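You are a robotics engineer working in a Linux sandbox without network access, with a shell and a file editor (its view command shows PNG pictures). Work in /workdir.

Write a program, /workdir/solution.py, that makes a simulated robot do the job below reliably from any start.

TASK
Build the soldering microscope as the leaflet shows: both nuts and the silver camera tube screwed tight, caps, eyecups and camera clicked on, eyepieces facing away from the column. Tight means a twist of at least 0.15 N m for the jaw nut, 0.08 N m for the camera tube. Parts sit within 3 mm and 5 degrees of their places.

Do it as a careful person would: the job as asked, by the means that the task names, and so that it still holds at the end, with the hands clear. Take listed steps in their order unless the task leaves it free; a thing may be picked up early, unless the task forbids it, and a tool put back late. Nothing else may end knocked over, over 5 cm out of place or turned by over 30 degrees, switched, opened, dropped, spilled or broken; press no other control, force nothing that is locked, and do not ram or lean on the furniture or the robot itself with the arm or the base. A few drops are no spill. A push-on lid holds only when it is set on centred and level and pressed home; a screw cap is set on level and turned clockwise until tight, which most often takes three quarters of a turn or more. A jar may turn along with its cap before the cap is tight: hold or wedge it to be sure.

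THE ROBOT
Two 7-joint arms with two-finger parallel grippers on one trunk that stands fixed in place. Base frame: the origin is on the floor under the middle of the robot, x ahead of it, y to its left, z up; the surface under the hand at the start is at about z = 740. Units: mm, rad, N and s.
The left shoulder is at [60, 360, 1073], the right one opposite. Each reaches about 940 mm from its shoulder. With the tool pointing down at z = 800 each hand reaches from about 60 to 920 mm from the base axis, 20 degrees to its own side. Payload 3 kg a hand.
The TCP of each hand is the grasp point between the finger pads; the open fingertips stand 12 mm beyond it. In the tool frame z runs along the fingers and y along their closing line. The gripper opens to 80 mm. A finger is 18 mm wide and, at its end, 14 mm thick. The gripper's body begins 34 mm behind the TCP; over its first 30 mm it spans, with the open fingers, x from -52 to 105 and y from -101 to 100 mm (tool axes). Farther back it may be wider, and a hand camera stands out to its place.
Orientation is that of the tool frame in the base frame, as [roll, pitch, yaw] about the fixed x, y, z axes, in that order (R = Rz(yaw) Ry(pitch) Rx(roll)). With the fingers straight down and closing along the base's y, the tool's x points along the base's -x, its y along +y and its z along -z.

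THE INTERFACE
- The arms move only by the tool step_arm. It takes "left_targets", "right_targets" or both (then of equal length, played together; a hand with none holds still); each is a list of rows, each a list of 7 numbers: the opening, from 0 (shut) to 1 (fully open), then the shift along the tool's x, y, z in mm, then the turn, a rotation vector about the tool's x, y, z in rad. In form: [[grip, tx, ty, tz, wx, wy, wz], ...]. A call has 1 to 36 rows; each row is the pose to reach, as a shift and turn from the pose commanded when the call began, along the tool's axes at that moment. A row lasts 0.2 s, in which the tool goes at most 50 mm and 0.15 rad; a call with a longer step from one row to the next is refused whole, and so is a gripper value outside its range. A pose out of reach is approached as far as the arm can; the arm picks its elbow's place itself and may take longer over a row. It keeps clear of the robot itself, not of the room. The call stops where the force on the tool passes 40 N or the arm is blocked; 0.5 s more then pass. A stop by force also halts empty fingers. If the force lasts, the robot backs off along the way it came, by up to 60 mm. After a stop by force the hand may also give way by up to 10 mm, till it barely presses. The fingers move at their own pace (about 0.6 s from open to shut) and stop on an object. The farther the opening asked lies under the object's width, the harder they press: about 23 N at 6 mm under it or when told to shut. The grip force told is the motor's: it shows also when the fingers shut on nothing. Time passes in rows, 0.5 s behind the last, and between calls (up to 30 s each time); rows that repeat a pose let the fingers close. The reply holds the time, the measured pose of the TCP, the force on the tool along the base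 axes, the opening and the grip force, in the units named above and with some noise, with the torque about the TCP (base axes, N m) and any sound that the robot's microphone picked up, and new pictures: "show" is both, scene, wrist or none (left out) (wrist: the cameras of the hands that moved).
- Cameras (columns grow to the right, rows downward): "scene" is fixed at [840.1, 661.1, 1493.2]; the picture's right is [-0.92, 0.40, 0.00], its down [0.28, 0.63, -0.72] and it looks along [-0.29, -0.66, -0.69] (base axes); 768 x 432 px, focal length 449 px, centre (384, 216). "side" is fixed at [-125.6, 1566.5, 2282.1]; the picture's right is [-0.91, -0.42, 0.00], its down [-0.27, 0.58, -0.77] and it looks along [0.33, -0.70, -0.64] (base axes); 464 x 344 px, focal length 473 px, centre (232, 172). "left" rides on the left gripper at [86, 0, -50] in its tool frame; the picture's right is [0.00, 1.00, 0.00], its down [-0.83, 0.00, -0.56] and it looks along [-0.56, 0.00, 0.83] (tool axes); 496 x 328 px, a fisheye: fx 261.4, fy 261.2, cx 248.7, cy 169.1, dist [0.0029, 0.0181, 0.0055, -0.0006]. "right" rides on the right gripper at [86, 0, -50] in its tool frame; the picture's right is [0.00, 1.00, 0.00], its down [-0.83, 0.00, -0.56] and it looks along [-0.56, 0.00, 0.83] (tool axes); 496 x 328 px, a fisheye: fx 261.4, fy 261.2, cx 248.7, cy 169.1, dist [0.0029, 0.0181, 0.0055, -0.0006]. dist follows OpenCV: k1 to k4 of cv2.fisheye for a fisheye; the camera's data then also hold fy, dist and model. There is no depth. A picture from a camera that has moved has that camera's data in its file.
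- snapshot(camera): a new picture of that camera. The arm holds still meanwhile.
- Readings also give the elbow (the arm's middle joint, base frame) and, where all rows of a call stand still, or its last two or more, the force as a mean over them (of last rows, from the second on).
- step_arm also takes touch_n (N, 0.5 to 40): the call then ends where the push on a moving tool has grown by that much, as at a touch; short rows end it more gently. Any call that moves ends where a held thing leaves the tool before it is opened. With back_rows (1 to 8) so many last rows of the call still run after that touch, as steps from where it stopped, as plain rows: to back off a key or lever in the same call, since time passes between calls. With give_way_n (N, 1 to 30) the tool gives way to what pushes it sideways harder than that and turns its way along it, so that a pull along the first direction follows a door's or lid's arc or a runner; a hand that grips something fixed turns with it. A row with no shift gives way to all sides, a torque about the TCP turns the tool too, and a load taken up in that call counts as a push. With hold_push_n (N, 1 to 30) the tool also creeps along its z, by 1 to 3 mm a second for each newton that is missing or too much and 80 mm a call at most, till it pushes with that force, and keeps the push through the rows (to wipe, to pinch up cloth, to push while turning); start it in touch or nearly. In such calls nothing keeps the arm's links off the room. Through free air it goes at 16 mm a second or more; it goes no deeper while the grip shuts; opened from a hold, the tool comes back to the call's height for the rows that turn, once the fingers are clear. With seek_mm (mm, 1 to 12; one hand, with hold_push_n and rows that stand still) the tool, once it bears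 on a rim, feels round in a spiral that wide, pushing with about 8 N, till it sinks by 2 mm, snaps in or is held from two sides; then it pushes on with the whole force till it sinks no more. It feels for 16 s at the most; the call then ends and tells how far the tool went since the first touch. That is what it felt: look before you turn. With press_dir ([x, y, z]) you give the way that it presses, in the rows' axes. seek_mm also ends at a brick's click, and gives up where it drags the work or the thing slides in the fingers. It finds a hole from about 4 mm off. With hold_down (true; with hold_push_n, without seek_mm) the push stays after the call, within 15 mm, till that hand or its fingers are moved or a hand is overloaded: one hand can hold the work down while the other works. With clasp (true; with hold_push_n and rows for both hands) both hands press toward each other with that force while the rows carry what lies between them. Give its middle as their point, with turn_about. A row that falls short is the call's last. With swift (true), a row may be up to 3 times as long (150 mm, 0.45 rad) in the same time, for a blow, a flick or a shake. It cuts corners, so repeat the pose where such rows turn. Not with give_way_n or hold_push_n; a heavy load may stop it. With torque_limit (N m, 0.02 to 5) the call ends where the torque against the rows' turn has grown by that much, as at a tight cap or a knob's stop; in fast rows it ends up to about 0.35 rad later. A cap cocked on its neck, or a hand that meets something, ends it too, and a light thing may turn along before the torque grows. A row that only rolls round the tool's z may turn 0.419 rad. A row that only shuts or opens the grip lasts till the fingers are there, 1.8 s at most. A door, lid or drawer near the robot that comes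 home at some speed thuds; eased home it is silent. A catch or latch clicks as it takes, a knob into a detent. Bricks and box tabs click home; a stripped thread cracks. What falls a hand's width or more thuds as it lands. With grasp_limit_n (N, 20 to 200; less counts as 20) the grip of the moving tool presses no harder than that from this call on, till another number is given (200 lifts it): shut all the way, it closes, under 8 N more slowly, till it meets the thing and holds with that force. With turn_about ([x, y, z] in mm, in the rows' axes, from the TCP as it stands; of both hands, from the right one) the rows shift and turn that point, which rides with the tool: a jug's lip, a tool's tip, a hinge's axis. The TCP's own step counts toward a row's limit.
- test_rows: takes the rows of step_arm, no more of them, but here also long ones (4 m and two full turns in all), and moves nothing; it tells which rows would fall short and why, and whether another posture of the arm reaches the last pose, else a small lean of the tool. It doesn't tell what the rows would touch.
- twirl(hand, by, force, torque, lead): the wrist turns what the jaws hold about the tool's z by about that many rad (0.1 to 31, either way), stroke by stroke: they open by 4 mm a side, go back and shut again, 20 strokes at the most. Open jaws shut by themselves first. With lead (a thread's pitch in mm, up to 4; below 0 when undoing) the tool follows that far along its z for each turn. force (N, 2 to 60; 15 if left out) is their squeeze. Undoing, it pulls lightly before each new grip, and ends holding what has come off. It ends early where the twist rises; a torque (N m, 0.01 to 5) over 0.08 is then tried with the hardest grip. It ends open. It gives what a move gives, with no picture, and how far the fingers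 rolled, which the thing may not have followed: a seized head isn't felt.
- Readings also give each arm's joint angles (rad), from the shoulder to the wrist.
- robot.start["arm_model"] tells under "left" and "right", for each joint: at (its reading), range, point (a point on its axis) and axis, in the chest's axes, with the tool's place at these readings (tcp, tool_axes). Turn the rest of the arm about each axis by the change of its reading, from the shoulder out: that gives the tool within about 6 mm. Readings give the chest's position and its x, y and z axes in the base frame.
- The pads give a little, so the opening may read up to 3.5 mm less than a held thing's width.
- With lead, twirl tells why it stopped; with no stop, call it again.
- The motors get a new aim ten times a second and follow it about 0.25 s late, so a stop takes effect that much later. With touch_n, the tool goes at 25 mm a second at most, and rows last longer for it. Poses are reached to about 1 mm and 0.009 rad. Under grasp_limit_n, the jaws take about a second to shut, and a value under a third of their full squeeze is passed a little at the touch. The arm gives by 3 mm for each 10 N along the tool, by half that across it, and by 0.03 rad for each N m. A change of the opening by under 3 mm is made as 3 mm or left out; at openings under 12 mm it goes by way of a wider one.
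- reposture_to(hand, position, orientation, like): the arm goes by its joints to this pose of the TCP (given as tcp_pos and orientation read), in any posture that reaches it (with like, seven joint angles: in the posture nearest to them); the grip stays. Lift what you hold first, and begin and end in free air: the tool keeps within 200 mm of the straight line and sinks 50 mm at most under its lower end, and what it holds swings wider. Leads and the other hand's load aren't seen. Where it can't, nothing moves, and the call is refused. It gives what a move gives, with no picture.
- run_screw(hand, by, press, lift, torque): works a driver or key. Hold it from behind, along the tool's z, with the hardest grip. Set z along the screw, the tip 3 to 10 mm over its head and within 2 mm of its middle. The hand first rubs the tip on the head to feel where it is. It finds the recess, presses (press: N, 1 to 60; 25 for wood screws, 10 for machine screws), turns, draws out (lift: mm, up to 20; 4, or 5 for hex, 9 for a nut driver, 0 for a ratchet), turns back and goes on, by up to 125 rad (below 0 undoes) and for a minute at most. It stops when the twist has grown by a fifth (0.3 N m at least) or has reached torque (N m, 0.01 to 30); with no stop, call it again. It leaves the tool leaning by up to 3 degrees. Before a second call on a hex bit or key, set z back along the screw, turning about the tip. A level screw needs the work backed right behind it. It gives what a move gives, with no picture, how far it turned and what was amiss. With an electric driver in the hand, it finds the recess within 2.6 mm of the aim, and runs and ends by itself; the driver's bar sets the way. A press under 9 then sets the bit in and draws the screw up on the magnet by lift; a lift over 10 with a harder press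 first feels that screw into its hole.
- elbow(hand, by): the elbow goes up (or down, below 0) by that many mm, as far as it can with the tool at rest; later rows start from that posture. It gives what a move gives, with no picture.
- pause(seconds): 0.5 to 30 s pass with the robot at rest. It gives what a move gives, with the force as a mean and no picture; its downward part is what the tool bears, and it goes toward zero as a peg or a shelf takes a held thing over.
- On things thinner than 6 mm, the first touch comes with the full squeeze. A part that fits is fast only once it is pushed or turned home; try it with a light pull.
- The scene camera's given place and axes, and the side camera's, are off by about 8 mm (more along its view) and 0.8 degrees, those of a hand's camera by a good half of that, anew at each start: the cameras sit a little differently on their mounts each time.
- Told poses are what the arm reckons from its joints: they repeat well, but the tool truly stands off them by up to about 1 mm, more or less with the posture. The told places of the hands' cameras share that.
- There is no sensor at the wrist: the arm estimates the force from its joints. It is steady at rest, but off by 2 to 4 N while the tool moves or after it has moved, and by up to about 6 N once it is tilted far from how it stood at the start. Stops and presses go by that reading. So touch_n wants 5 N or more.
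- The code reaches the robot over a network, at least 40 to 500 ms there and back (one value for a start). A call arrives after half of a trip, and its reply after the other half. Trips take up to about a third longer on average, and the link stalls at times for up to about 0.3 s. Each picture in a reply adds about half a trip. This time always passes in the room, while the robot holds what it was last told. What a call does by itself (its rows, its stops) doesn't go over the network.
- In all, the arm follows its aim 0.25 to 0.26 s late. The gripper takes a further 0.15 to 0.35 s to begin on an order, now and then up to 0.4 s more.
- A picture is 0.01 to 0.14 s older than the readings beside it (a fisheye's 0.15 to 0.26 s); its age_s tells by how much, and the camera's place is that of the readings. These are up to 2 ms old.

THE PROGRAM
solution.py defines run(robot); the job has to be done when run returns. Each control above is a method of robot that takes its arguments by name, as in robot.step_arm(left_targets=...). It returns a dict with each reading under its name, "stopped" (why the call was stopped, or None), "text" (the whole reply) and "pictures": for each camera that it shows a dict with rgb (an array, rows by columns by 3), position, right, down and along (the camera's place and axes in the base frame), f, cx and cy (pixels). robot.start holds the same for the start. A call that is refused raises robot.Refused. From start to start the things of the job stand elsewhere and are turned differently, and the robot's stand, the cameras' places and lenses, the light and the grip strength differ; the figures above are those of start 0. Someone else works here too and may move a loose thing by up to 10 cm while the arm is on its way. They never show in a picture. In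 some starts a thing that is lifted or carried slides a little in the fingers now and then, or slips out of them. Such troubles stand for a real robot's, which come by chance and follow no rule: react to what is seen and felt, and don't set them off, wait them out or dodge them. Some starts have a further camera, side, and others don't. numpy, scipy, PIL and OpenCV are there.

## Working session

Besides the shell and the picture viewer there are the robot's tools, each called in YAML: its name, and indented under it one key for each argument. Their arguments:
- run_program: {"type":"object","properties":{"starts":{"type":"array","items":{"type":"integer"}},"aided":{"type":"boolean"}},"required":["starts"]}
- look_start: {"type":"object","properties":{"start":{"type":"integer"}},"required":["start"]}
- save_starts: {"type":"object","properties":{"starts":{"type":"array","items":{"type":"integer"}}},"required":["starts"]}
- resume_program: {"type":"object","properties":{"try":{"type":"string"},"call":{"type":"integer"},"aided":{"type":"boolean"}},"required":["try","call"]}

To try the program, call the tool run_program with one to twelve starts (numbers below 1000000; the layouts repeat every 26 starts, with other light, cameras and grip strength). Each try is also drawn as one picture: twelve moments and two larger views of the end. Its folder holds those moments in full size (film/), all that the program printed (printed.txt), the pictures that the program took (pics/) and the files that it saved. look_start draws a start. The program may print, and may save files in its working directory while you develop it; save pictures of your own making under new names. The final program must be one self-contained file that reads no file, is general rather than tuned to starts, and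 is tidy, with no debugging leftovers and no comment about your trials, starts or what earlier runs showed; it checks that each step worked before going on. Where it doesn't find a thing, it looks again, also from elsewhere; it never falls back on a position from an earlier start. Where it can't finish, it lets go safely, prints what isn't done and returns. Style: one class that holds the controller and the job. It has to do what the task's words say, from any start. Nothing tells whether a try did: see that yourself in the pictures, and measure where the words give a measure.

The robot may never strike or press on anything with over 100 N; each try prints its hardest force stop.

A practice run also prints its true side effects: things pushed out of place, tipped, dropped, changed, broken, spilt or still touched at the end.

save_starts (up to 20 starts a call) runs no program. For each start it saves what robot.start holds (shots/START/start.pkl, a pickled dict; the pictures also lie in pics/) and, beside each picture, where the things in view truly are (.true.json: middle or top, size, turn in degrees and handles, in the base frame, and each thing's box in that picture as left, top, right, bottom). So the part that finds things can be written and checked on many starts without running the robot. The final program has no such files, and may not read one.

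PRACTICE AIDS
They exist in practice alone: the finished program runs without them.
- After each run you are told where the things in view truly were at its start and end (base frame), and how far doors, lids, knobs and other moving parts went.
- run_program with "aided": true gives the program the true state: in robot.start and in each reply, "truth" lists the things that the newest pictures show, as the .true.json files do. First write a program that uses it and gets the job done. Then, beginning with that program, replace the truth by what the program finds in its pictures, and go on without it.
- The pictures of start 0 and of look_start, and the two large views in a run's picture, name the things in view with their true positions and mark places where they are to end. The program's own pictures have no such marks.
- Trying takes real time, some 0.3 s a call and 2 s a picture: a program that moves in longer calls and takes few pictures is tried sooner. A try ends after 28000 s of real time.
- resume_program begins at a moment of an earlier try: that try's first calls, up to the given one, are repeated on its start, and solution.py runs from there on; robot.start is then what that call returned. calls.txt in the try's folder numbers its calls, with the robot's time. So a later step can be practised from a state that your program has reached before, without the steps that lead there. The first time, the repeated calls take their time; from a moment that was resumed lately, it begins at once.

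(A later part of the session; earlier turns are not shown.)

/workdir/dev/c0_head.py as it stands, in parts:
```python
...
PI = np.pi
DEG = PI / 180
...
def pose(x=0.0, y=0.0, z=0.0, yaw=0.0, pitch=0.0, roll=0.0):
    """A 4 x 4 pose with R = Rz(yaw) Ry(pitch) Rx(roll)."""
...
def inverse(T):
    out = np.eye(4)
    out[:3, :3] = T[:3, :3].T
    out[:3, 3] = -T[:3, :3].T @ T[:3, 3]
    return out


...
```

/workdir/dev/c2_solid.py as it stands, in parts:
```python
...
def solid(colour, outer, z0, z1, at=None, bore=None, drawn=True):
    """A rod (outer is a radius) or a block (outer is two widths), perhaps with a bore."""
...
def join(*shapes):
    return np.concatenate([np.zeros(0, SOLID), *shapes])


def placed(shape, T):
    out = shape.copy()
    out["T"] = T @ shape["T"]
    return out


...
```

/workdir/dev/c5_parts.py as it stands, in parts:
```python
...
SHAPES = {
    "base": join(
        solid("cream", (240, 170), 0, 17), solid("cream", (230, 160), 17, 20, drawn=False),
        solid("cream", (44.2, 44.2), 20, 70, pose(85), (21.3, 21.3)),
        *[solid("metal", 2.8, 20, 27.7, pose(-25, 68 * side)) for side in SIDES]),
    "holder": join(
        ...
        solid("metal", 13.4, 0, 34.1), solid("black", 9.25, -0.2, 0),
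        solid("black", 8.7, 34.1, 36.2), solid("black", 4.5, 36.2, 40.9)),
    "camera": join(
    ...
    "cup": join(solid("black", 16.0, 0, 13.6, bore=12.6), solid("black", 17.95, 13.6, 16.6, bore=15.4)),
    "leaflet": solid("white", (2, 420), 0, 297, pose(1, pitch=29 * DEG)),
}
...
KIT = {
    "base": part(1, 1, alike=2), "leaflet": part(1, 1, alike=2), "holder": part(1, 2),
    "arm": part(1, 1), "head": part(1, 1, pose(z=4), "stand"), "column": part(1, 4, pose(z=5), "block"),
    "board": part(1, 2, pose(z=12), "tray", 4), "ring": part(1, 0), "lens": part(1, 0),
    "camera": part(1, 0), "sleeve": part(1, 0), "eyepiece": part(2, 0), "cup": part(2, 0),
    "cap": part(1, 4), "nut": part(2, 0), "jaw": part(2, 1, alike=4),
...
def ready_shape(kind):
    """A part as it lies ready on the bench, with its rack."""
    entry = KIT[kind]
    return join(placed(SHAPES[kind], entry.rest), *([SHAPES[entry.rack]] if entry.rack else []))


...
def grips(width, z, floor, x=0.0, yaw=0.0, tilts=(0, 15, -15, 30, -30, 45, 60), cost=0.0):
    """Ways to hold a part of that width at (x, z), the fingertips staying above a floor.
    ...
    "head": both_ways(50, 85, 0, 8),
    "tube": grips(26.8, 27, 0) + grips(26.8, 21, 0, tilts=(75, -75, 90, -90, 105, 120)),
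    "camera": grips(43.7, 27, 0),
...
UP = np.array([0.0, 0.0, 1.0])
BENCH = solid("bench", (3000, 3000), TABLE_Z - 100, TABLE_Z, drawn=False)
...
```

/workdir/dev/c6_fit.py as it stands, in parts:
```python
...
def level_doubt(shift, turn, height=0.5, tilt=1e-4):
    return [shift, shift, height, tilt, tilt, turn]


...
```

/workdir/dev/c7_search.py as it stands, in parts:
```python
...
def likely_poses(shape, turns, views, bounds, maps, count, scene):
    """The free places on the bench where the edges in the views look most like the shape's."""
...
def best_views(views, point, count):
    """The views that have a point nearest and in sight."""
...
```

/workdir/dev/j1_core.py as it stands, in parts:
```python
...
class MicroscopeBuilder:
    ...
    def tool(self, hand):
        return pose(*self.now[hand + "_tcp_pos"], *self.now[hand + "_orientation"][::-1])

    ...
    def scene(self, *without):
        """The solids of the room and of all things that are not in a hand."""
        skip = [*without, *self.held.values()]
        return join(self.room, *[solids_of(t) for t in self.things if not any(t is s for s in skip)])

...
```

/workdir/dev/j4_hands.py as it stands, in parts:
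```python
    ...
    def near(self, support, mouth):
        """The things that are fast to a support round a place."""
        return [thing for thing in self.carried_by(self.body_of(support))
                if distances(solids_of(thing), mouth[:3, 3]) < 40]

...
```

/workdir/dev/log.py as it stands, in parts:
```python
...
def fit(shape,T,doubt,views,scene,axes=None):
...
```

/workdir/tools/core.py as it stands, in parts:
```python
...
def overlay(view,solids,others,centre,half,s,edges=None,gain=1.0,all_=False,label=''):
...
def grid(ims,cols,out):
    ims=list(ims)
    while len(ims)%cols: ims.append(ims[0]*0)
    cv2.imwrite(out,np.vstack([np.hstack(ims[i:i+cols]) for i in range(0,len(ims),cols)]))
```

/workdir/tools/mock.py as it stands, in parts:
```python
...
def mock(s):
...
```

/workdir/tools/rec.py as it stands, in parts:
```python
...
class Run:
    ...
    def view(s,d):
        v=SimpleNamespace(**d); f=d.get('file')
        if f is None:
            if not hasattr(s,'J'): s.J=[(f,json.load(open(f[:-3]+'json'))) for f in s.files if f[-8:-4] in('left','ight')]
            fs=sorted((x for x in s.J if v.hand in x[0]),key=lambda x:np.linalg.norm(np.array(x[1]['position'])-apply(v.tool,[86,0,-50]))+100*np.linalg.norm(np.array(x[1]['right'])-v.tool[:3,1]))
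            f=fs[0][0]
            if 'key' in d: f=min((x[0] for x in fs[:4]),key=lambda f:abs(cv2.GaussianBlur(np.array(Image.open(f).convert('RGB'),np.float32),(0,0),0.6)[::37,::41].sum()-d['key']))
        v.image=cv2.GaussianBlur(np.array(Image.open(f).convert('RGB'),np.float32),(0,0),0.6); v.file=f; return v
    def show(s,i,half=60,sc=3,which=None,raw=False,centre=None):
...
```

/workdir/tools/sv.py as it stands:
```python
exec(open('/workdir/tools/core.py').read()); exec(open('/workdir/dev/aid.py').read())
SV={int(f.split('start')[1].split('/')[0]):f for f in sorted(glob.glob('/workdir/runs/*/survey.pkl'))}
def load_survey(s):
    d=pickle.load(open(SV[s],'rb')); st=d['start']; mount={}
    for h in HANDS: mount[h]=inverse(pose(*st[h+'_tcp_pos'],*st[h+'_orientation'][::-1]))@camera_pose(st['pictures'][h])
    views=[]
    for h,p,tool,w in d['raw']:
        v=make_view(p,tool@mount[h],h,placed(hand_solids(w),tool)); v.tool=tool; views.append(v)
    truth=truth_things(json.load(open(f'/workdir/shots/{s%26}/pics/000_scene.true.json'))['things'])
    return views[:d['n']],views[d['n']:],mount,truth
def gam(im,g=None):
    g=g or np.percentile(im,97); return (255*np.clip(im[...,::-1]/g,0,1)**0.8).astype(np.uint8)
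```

View /workdir/view/a.png

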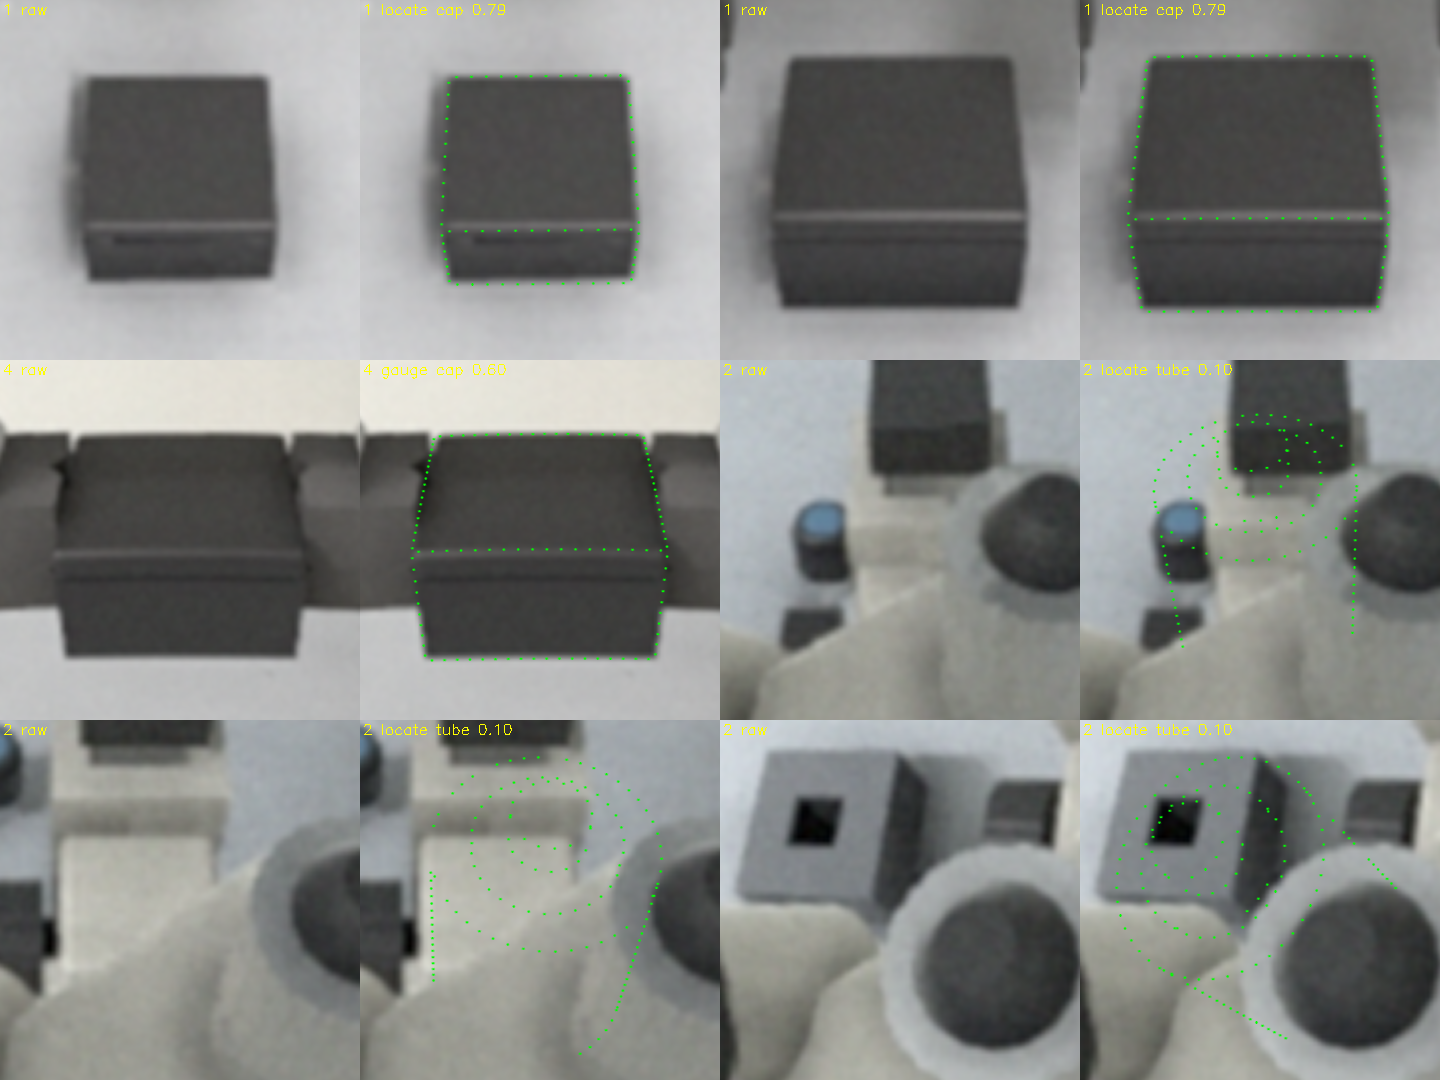

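```bash
cd /workdir; cat > /tmp/v1.py <<'E'
exec(open('/workdir/tools/rec.py').read())
R=Run('015'); ims=R.show(1,50,4,raw=True)+R.show(4,60,3.273,which=[0],raw=True)+R.show(8,60,3.273,raw=True)
exec(open('/workdir/tools/mock.py').read())
for s,p in ((4,(840,-430)),(15,(400,-60)),(19,(560,-350))):
    b=mock(s); V,C,m,tr=load_survey(s)
    for v in V+C: v.T=v.tool@b.mount[v.hand]
    c=np.r_[p,750.]
    sh=ready_shape('tube'); Ts=likely_poses(sh,1,V+C,(p[0]-60,p[0]+60,p[1]-60,p[1]+60),{},3,BENCH); near=best_views(V+C,c,6)
    fs=[fit(sh,T@pose(yaw=y),level_doubt(4,0.1),near,BENCH) for T in Ts for y in (0,PI)]; print(s,[(f.T[:2,3].round().tolist(),round(f.support,2)) for f in fs])
    f=max(fs,key=lambda f:f.support)
    for v in near[:2]: ims+=[overlay(v,None,None,f.T[:3,3],25,7),overlay(v,placed(sh,f.T),BENCH,f.T[:3,3],25,7)]
ims=[cv2.resize(i,(300,300)) for i in ims]
grid(ims,4,'/workdir/view/a.png')
E
export OMP_NUM_THREADS=1 OPENBLAS_NUM_THREADS=1; python /tmp/v1.py
```

```text
4 [([849.0, -432.0], np.float64(0.24)), ([849.0, -434.0], np.float64(0.22)), ([850.0, -395.0], np.float64(0.1)), ([847.0, -391.0], np.float64(0.15)), ([840.0, -371.0], np.float64(0.13)), ([838.0, -370.0], np.float64(0.13))]
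15 [([396.0, -60.0], np.float64(0.43)), ([396.0, -60.0], np.float64(0.35)), ([403.0, -87.0], np.float64(0.16)), ([396.0, -83.0], np.float64(0.13)), ([403.0, -9.0], np.float64(0.09)), ([402.0, -9.0], np.float64(0.05))]
19 [([549.0, -353.0], np.float64(0.52)), ([549.0, -353.0], np.float64(0.37))]
```

View /workdir/view/a.png

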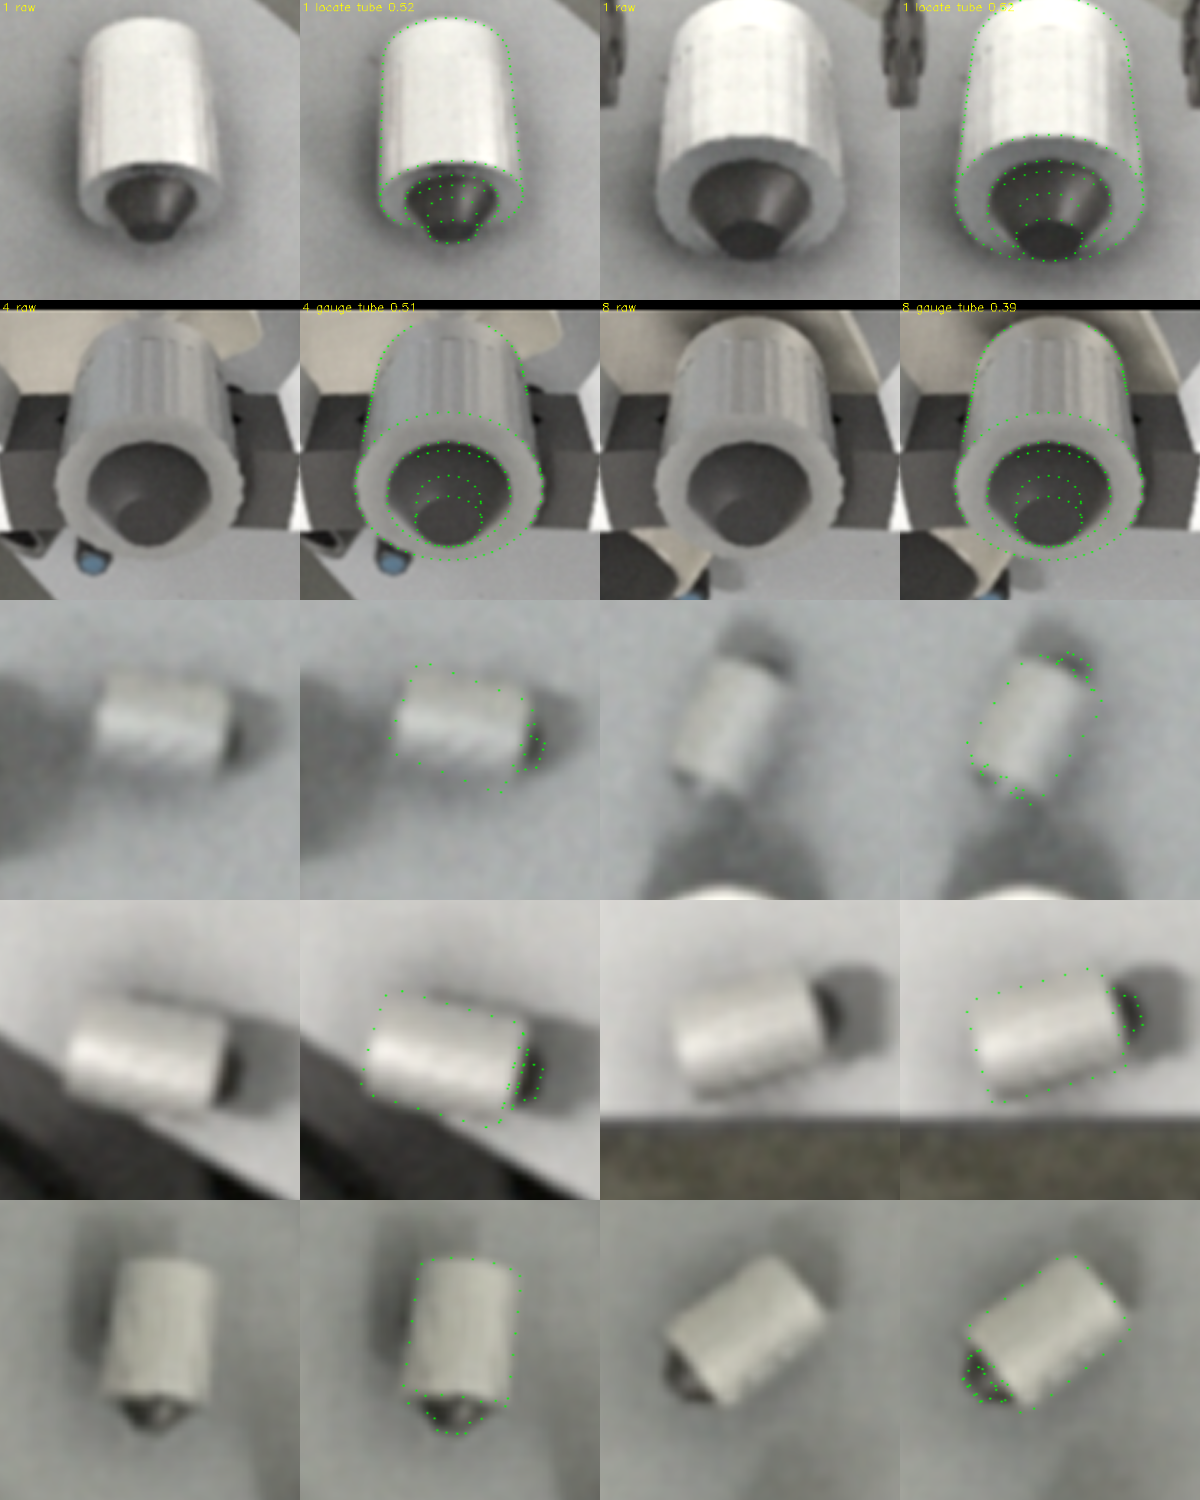

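```bash
cd /workdir; cat runs/0*/trace.txt | grep "^  #" | sed -E 's/.* t=[0-9.]+ //' | sed -E 's/[-0-9.]+/N/g' | sort | uniq -c | sort -rn | head -40 | cut -c1-420; grep -A60 "first cup" runs/022_start0/printed.txt | cut -c1-260 | head -90
```

```text
   1244 
     75 right joints allow a turn about the tool's z of: [N, N]
     50 left joints allow a turn about the tool's z of: [N, N]
     10 stopped in row N (right hand): touch
      9 stopped in row N (left hand): touch
      9 fingers rolled: N | strokes: N
      3 the right tool went since the first touch: [N, N, N]
      3 stopped in row N (right hand): the torque grew by the amount asked; the commanded pose is now the measured one
      2 right joints allow a turn about the tool's z of: [N, N] | stopped in row N (right hand): the force on the tool changed by as much as was asked; the commanded pose now lies on the row's line, as far along as the tool got
      2 left joints allow a turn about the tool's z of: [N, N] | stopped in row N (left hand): the force on the tool changed by as much as was asked; the commanded pose now lies on the row's line, as far along as the tool got
      2 heard: snap
      2 fingers rolled: N | strokes: N | stopped: the twist at the wrist rose to the torque asked for
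      1 the right tool went since the first touch: [N, N, N] | stopped in row N (right hand): it sank and bears again, or is held from two sides; the commanded pose is now the measured one
      1 the left tool went since the first touch: [N, N, N] | heard: snap | stopped in row N (left hand): it sank and bears again, or is held from two sides; the commanded pose is now the measured one
      1 stopped in row N (right hand): the held thing left the tool; the commanded pose is now the measured one
      1 heard: thud
== before first cup call 579 clock 1342.6
first cup right 0 [ 0.  0. 15.] 0.4 0.1
   left 6.4
   left 1.3
   press 10 [-7.6, -1.9, 6.2] 0.5 []
   press 15 [-12.2, -3.7, 10.6] 0.2 []
   press 20 [-13.1, -5.2, 12.3] -0.4 []
   press 25 [-16.7, -6.7, 18.4] -0.8 []
   press 30 [-19.5, -9.2, 22.5] -1.1 []
   off [-3.19 -2.69 -0.27  0.39 -1.31  0.  ]
[] 0.2706899916090241
== before second cup call 615 clock 1421.6
second cup right 0 [ 0.  0. 15.] 0.5 0.1
   left 0.9
   press 10 [-6.4, -0.5, 7.8] 1.0 []
   press 15 [-9.1, -0.7, 11.4] 0.3 []
   press 20 [-12.9, -1.1, 13.4] -1.0 ['heard: snap']
   off [ 2.25 -1.13 -0.91  0.24  0.29  0.  ]
['heard: snap'] -2.247485866579009
== before end call 648 clock 1490.5
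cpu 32
```

```bash
cd /workdir; mkdir -p dev/old && cp dev/[cj][0-9]_*.py dev/old/ && python - <<'E'
import re
def sub(f,a,b):
    s=open(f).read(); assert s.count(a)==1,(f,a,s.count(a)); open(f,'w').write(s.replace(a,b))
f='dev/c5_parts.py'
sub(f,'''        solid("black", 8.7, 34.1, 36.2), solid("black", 4.5, 36.2, 40.9)),''',
'''        solid("black", 8.8, 34.1, 34.3), solid("black", 4.3, 40.7, 40.9),
        *[solid("black", 8.45 - 0.68 * k, 34.3 + k, 35.3 + k, drawn=False) for k in range(6)]),''')
sub(f,'''    "leaflet": solid("white", (2, 420), 0, 297, pose(1, pitch=29 * DEG)),''',
'''    "leaflet": join(solid("white", (2, 420), 0, 297, pose(1, pitch=29 * DEG)),
                    solid("unknown", (300, 400), 0, 12, pose(160), drawn=False)),''')
sub(f,'''    "tube": grips(26.8, 27, 0) + grips(26.8, 21, 0, tilts=(75, -75, 90, -90, 105, 120)),''',
'''    "tube": (grips(26.8, 27, 0, tilts=(0, 15, -15, 30, -30))
             + grips(26.8, 21, 0, 3.5, tilts=(45, 60, 75, 90, 105, 120))
             + grips(26.8, 21, 0, -3.5, tilts=(-45, -60, -75, -90))),''')
E
cat > /tmp/p5.py <<'E'
exec(open('/workdir/tools/mock.py').read())
for s in map(int,sys.argv[1:]):
    b=mock(s); V,C,m,tr=load_survey(s)
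    for v in V+C: v.T=v.tool@b.mount[v.hand]
    b.things=[t for t in b.things if t.kind not in('tube','jaw')]
    for kind in ('tube','jaw'):
        sh=ready_shape(kind); sc=b.scene(); Ts=likely_poses(sh,1,V+C,b.bounds,{},9,sc); out=[]
        for T in Ts:
            near=best_views(V+C,T[:3,3]+10*UP,6)
            fs=[fit(sh,T@pose(yaw=y),level_doubt(4,0.1),near,sc) for y in np.arange(KIT[kind].alike)*2*PI/KIT[kind].alike]; f=max(fs,key=lambda f:f.support)
            out.append(f"{f.T[0,3]:.0f},{f.T[1,3]:.0f}:"+'/'.join(f'{x:.2f}'[1:] for x in sorted([f.support for f in fs])[::-1][:2]))
        print(s,kind,' '.join(out),flush=True)
E
export OMP_NUM_THREADS=1 OPENBLAS_NUM_THREADS=1; (python /tmp/p5.py 0 1 2 3 4 5 6 > /tmp/a.txt 2>&1 &) ; python /tmp/p5.py 7 8 9 15 19 22 24 > /tmp/b.txt 2>&1; sleep 8; cat /tmp/a.txt /tmp/b.txt
```

```text
0 tube 381,-333:.49/.36 535,397:.27/.25 567,136:.20/.19 460,131:.17/.14 481,-147:.07/.07 793,235:.23/.20 876,-605:.00/.00 497,110:.17/.16 507,-200:.14/.11
0 jaw 537,400:.70/.65 565,145:.65/.56 493,118:.24/.20 602,269:.12/.05 551,186:.10/.07
1 tube 474,-302:.55/.35 427,344:.24/.22 360,191:.24/.23 652,359:.14/.07 758,-382:.11/.07 391,-315:.15/.12 463,347:.31/.23 736,-353:.12/.09 972,-479:.00/.00
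1 jaw 427,347:.80/.71 357,190:.66/.64 474,-304:.23/.19 461,334:.12/.09
2 tube 564,-444:.60/.43 421,372:.25/.24 402,71:.20/.18 663,327:.28/.22 958,-544:.00/.00 622,320:.19/.10 638,263:.18/.18 545,311:.17/.15 535,260:.22/.17
2 jaw 404,69:.75/.73 423,372:.79/.72 553,289:.17/.11 500,185:.17/.11
3 tube 544,345:.25/.24 488,381:.26/.23 427,-223:.57/.35 984,-530:.00/.00 703,236:.16/.15 527,-239:.14/.11 727,224:.15/.11 425,24:.16/.12 931,-507:.00/.00
3 jaw 487,388:.76/.71 545,348:.76/.68 807,-405:.11/.10 553,172:.18/.09 476,182:.15/.11 837,-479:.27/.26
4 tube 541,266:.21/.18 700,-321:.28/.27 850,-432:.30/.27 718,349:.14/.07 849,-395:.24/.21 784,-327:.13/.12 731,319:.19/.15 697,338:.11/.07 852,-307:.11/.05
4 jaw 542,265:.67/.61 898,301:.51/.49
5 tube 380,-19:.54/.42 420,334:.27/.23 657,249:.28/.22 763,249:.30/.25 548,113:.05/.04 743,285:.18/.10 438,75:.11/.11 914,-580:.00/.00 551,73:.14/.12
5 jaw 419,334:.71/.67 654,249:.69/.59 452,327:.12/.12 381,-20:.23/.23
6 tube 646,-210:.67/.50 515,211:.23/.21 726,281:.29/.25 841,269:.20/.14
6 jaw 729,285:.63/.61 514,211:.64/.60 647,-209:.22/.22 874,-265:.20/.16 872,-331:.11/.08 969,-514:.00/.00 885,-149:.18/.15 880,-352:.20/.14
7 tube 510,-258:.55/.37 630,486:.30/.29 531,366:.20/.16 746,392:.16/.13 730,413:.15/.11 621,-137:.09/.07 638,-278:.10/.09 497,-91:.09/.08 520,-158:.17/.14
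7 jaw 532,364:.70/.65 632,492:.76/.73 699,208:.24/.12 511,-261:.21/.19 700,277:.13/.07 752,382:.19/.18
8 tube 553,-81:.54/.46 596,253:.15/.15 447,350:.22/.20 743,290:.21/.18 566,353:.17/.14 552,-331:.11/.08 776,141:.07/.06
8 jaw 597,261:.68/.64 450,351:.69/.67 552,-87:.16/.15 555,-55:.12/.04 567,457:.08/.06 756,302:.19/.17 611,464:.20/.10
9 tube 835,-294:.53/.40 504,267:.20/.20 474,117:.26/.20 715,-223:.31/.29 502,-118:.08/.08 861,289:.14/.11 626,339:.16/.10
9 jaw 509,262:.66/.65 476,119:.67/.60 842,-294:.24/.23 865,-283:.23/.18 590,330:.25/.25 869,-319:.17/.15 673,242:.19/.10 866,-345:.19/.12 867,294:.17/.14
15 tube 413,396:.26/.22 471,342:.18/.16 822,77:.18/.15 568,231:.11/.09 396,-60:.49/.36 573,376:.18/.14 660,-170:.21/.18 709,301:.12/.10 809,108:.15/.10
15 jaw 411,395:.73/.66 471,341:.70/.64 843,-306:.19/.14 671,254:.20/.13 567,237:.12/.11 570,376:.19/.18 821,62:.14/.12
19 tube 549,-353:.55/.38 325,239:.22/.20 437,446:.27/.23
19 jaw 328,238:.66/.63 433,451:.71/.66 551,-357:.18/.16
22 tube 685,-366:.60/.42 556,294:.24/.19 542,468:.28/.23 631,174:.13/.13
22 jaw 554,292:.76/.71 545,470:.70/.69 685,-369:.18/.17 552,319:.15/.15
24 tube 512,-67:.51/.40 479,269:.24/.22 501,402:.21/.18 609,-53:.12/.11 835,370:.20/.11 540,-139:.10/.10 600,-280:.16/.13 866,-329:.19/.15 830,143:.10/.09
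24 jaw 481,268:.62/.62 501,409:.66/.60 658,146:.20/.13 877,-304:.18/.11
```

```bash
cd /workdir; grep "^  \[" runs/010_start0/trace.txt | grep jaw | cut -c1-110; cat > /tmp/v1.py <<'E'
exec(open('/workdir/tools/rec.py').read())
R=Run('010'); ims=[]
for i,r in enumerate(R.R):
    if r['kind']=='jaw' and r['who']=='locate' and len(r['views'])==2:
        V=[R.view(d) for d in r['views']]; T=r['T']@r['shape']['T'][0]@inverse(SHAPES['jaw']['T'][0]) 
        for y in (0,PI):
            for vs in (V[:1],V):
                f=fit(SHAPES['jaw'],T@pose(4.4)@pose(yaw=y)@pose(-4.4),level_doubt(3,.05,.7),vs,r['scene']); print(i,y,len(vs),round(f.support,2))
        for v in V: ims+=[overlay(v,None,None,T[:3,3]+[0,0,5],45,4),overlay(v,placed(SHAPES['jaw'],T),BENCH,T[:3,3]+[0,0,5],45,4)]
grid(ims,4,'/workdir/view/a.png')
E
export OMP_NUM_THREADS=1 OPENBLAS_NUM_THREADS=1; python /tmp/v1.py
```

```text
  [16] locate jaw sup 0.74 seen 57 move [-0.15  0.65 -0.56  0.   -0.   -0.13] err [0.48 0.35 0.57]
  [17] locate jaw sup 0.75 seen 130 move [-0.17  0.02 -0.11  0.   -0.   -0.28] err [0.38 0.28 0.4 ]
  [18] gauge jaw sup 0.71 seen 99 move [ 0.05 -0.15 -0.22 -0.08  0.29  0.2 ] err [0.37 0.25 0.34]
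  [19] gauge jaw sup 0.70 seen 182 move [ 0.77 -0.14 -0.57 -0.03  0.51  0.23] err [0.34 0.22 0.31]
  [22] gauge jaw sup 0.71 seen 291 move [ 0.14 -0.05 -0.12  0.13 -0.05  0.22] err [0.26 0.21 0.25]
  [23] locate jaw sup 0.81 seen 184 move [ 0.46 -0.09 -1.17 -0.21 -0.69  0.25] err [0.36 0.28 0.39]
  [24] locate jaw sup 0.63 seen 62 move [-0.46 -0.31 -0.17 -0.   -0.   -0.2 ] err [0.55 0.34 0.54]
  [25] locate jaw sup 0.71 seen 139 move [ 0.07  0.25  0.15  0.   -0.   -0.11] err [0.39 0.28 0.34]
  [26] gauge jaw sup 0.64 seen 108 move [ 0.27  0.19 -0.15 -0.11  0.15  0.02] err [0.36 0.25 0.32]
  [27] gauge jaw sup 0.58 seen 184 move [-0.31  0.13  0.24  0.11 -0.05 -0.13] err [0.35 0.22 0.3 ]
  [30] gauge jaw sup 0.59 seen 275 move [-0.03  0.08  0.03  0.09 -0.01 -0.11] err [0.27 0.21 0.25]
  [31] locate jaw sup 0.78 seen 177 move [ 0.01  0.21 -0.31 -0.06 -0.18  0.07] err [0.39 0.28 0.34]
17 0 1 0.78
17 0 2 0.75
17 3.141592653589793 1 0.68
17 3.141592653589793 2 0.71
23 0 1 0.76
23 0 2 0.81
23 3.141592653589793 1 0.45
23 3.141592653589793 2 0.52
25 0 1 0.63
25 0 2 0.71
25 3.141592653589793 1 0.32
25 3.141592653589793 2 0.49
31 0 1 0.72
31 0 2 0.78
31 3.141592653589793 1 0.34
31 3.141592653589793 2 0.54
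```

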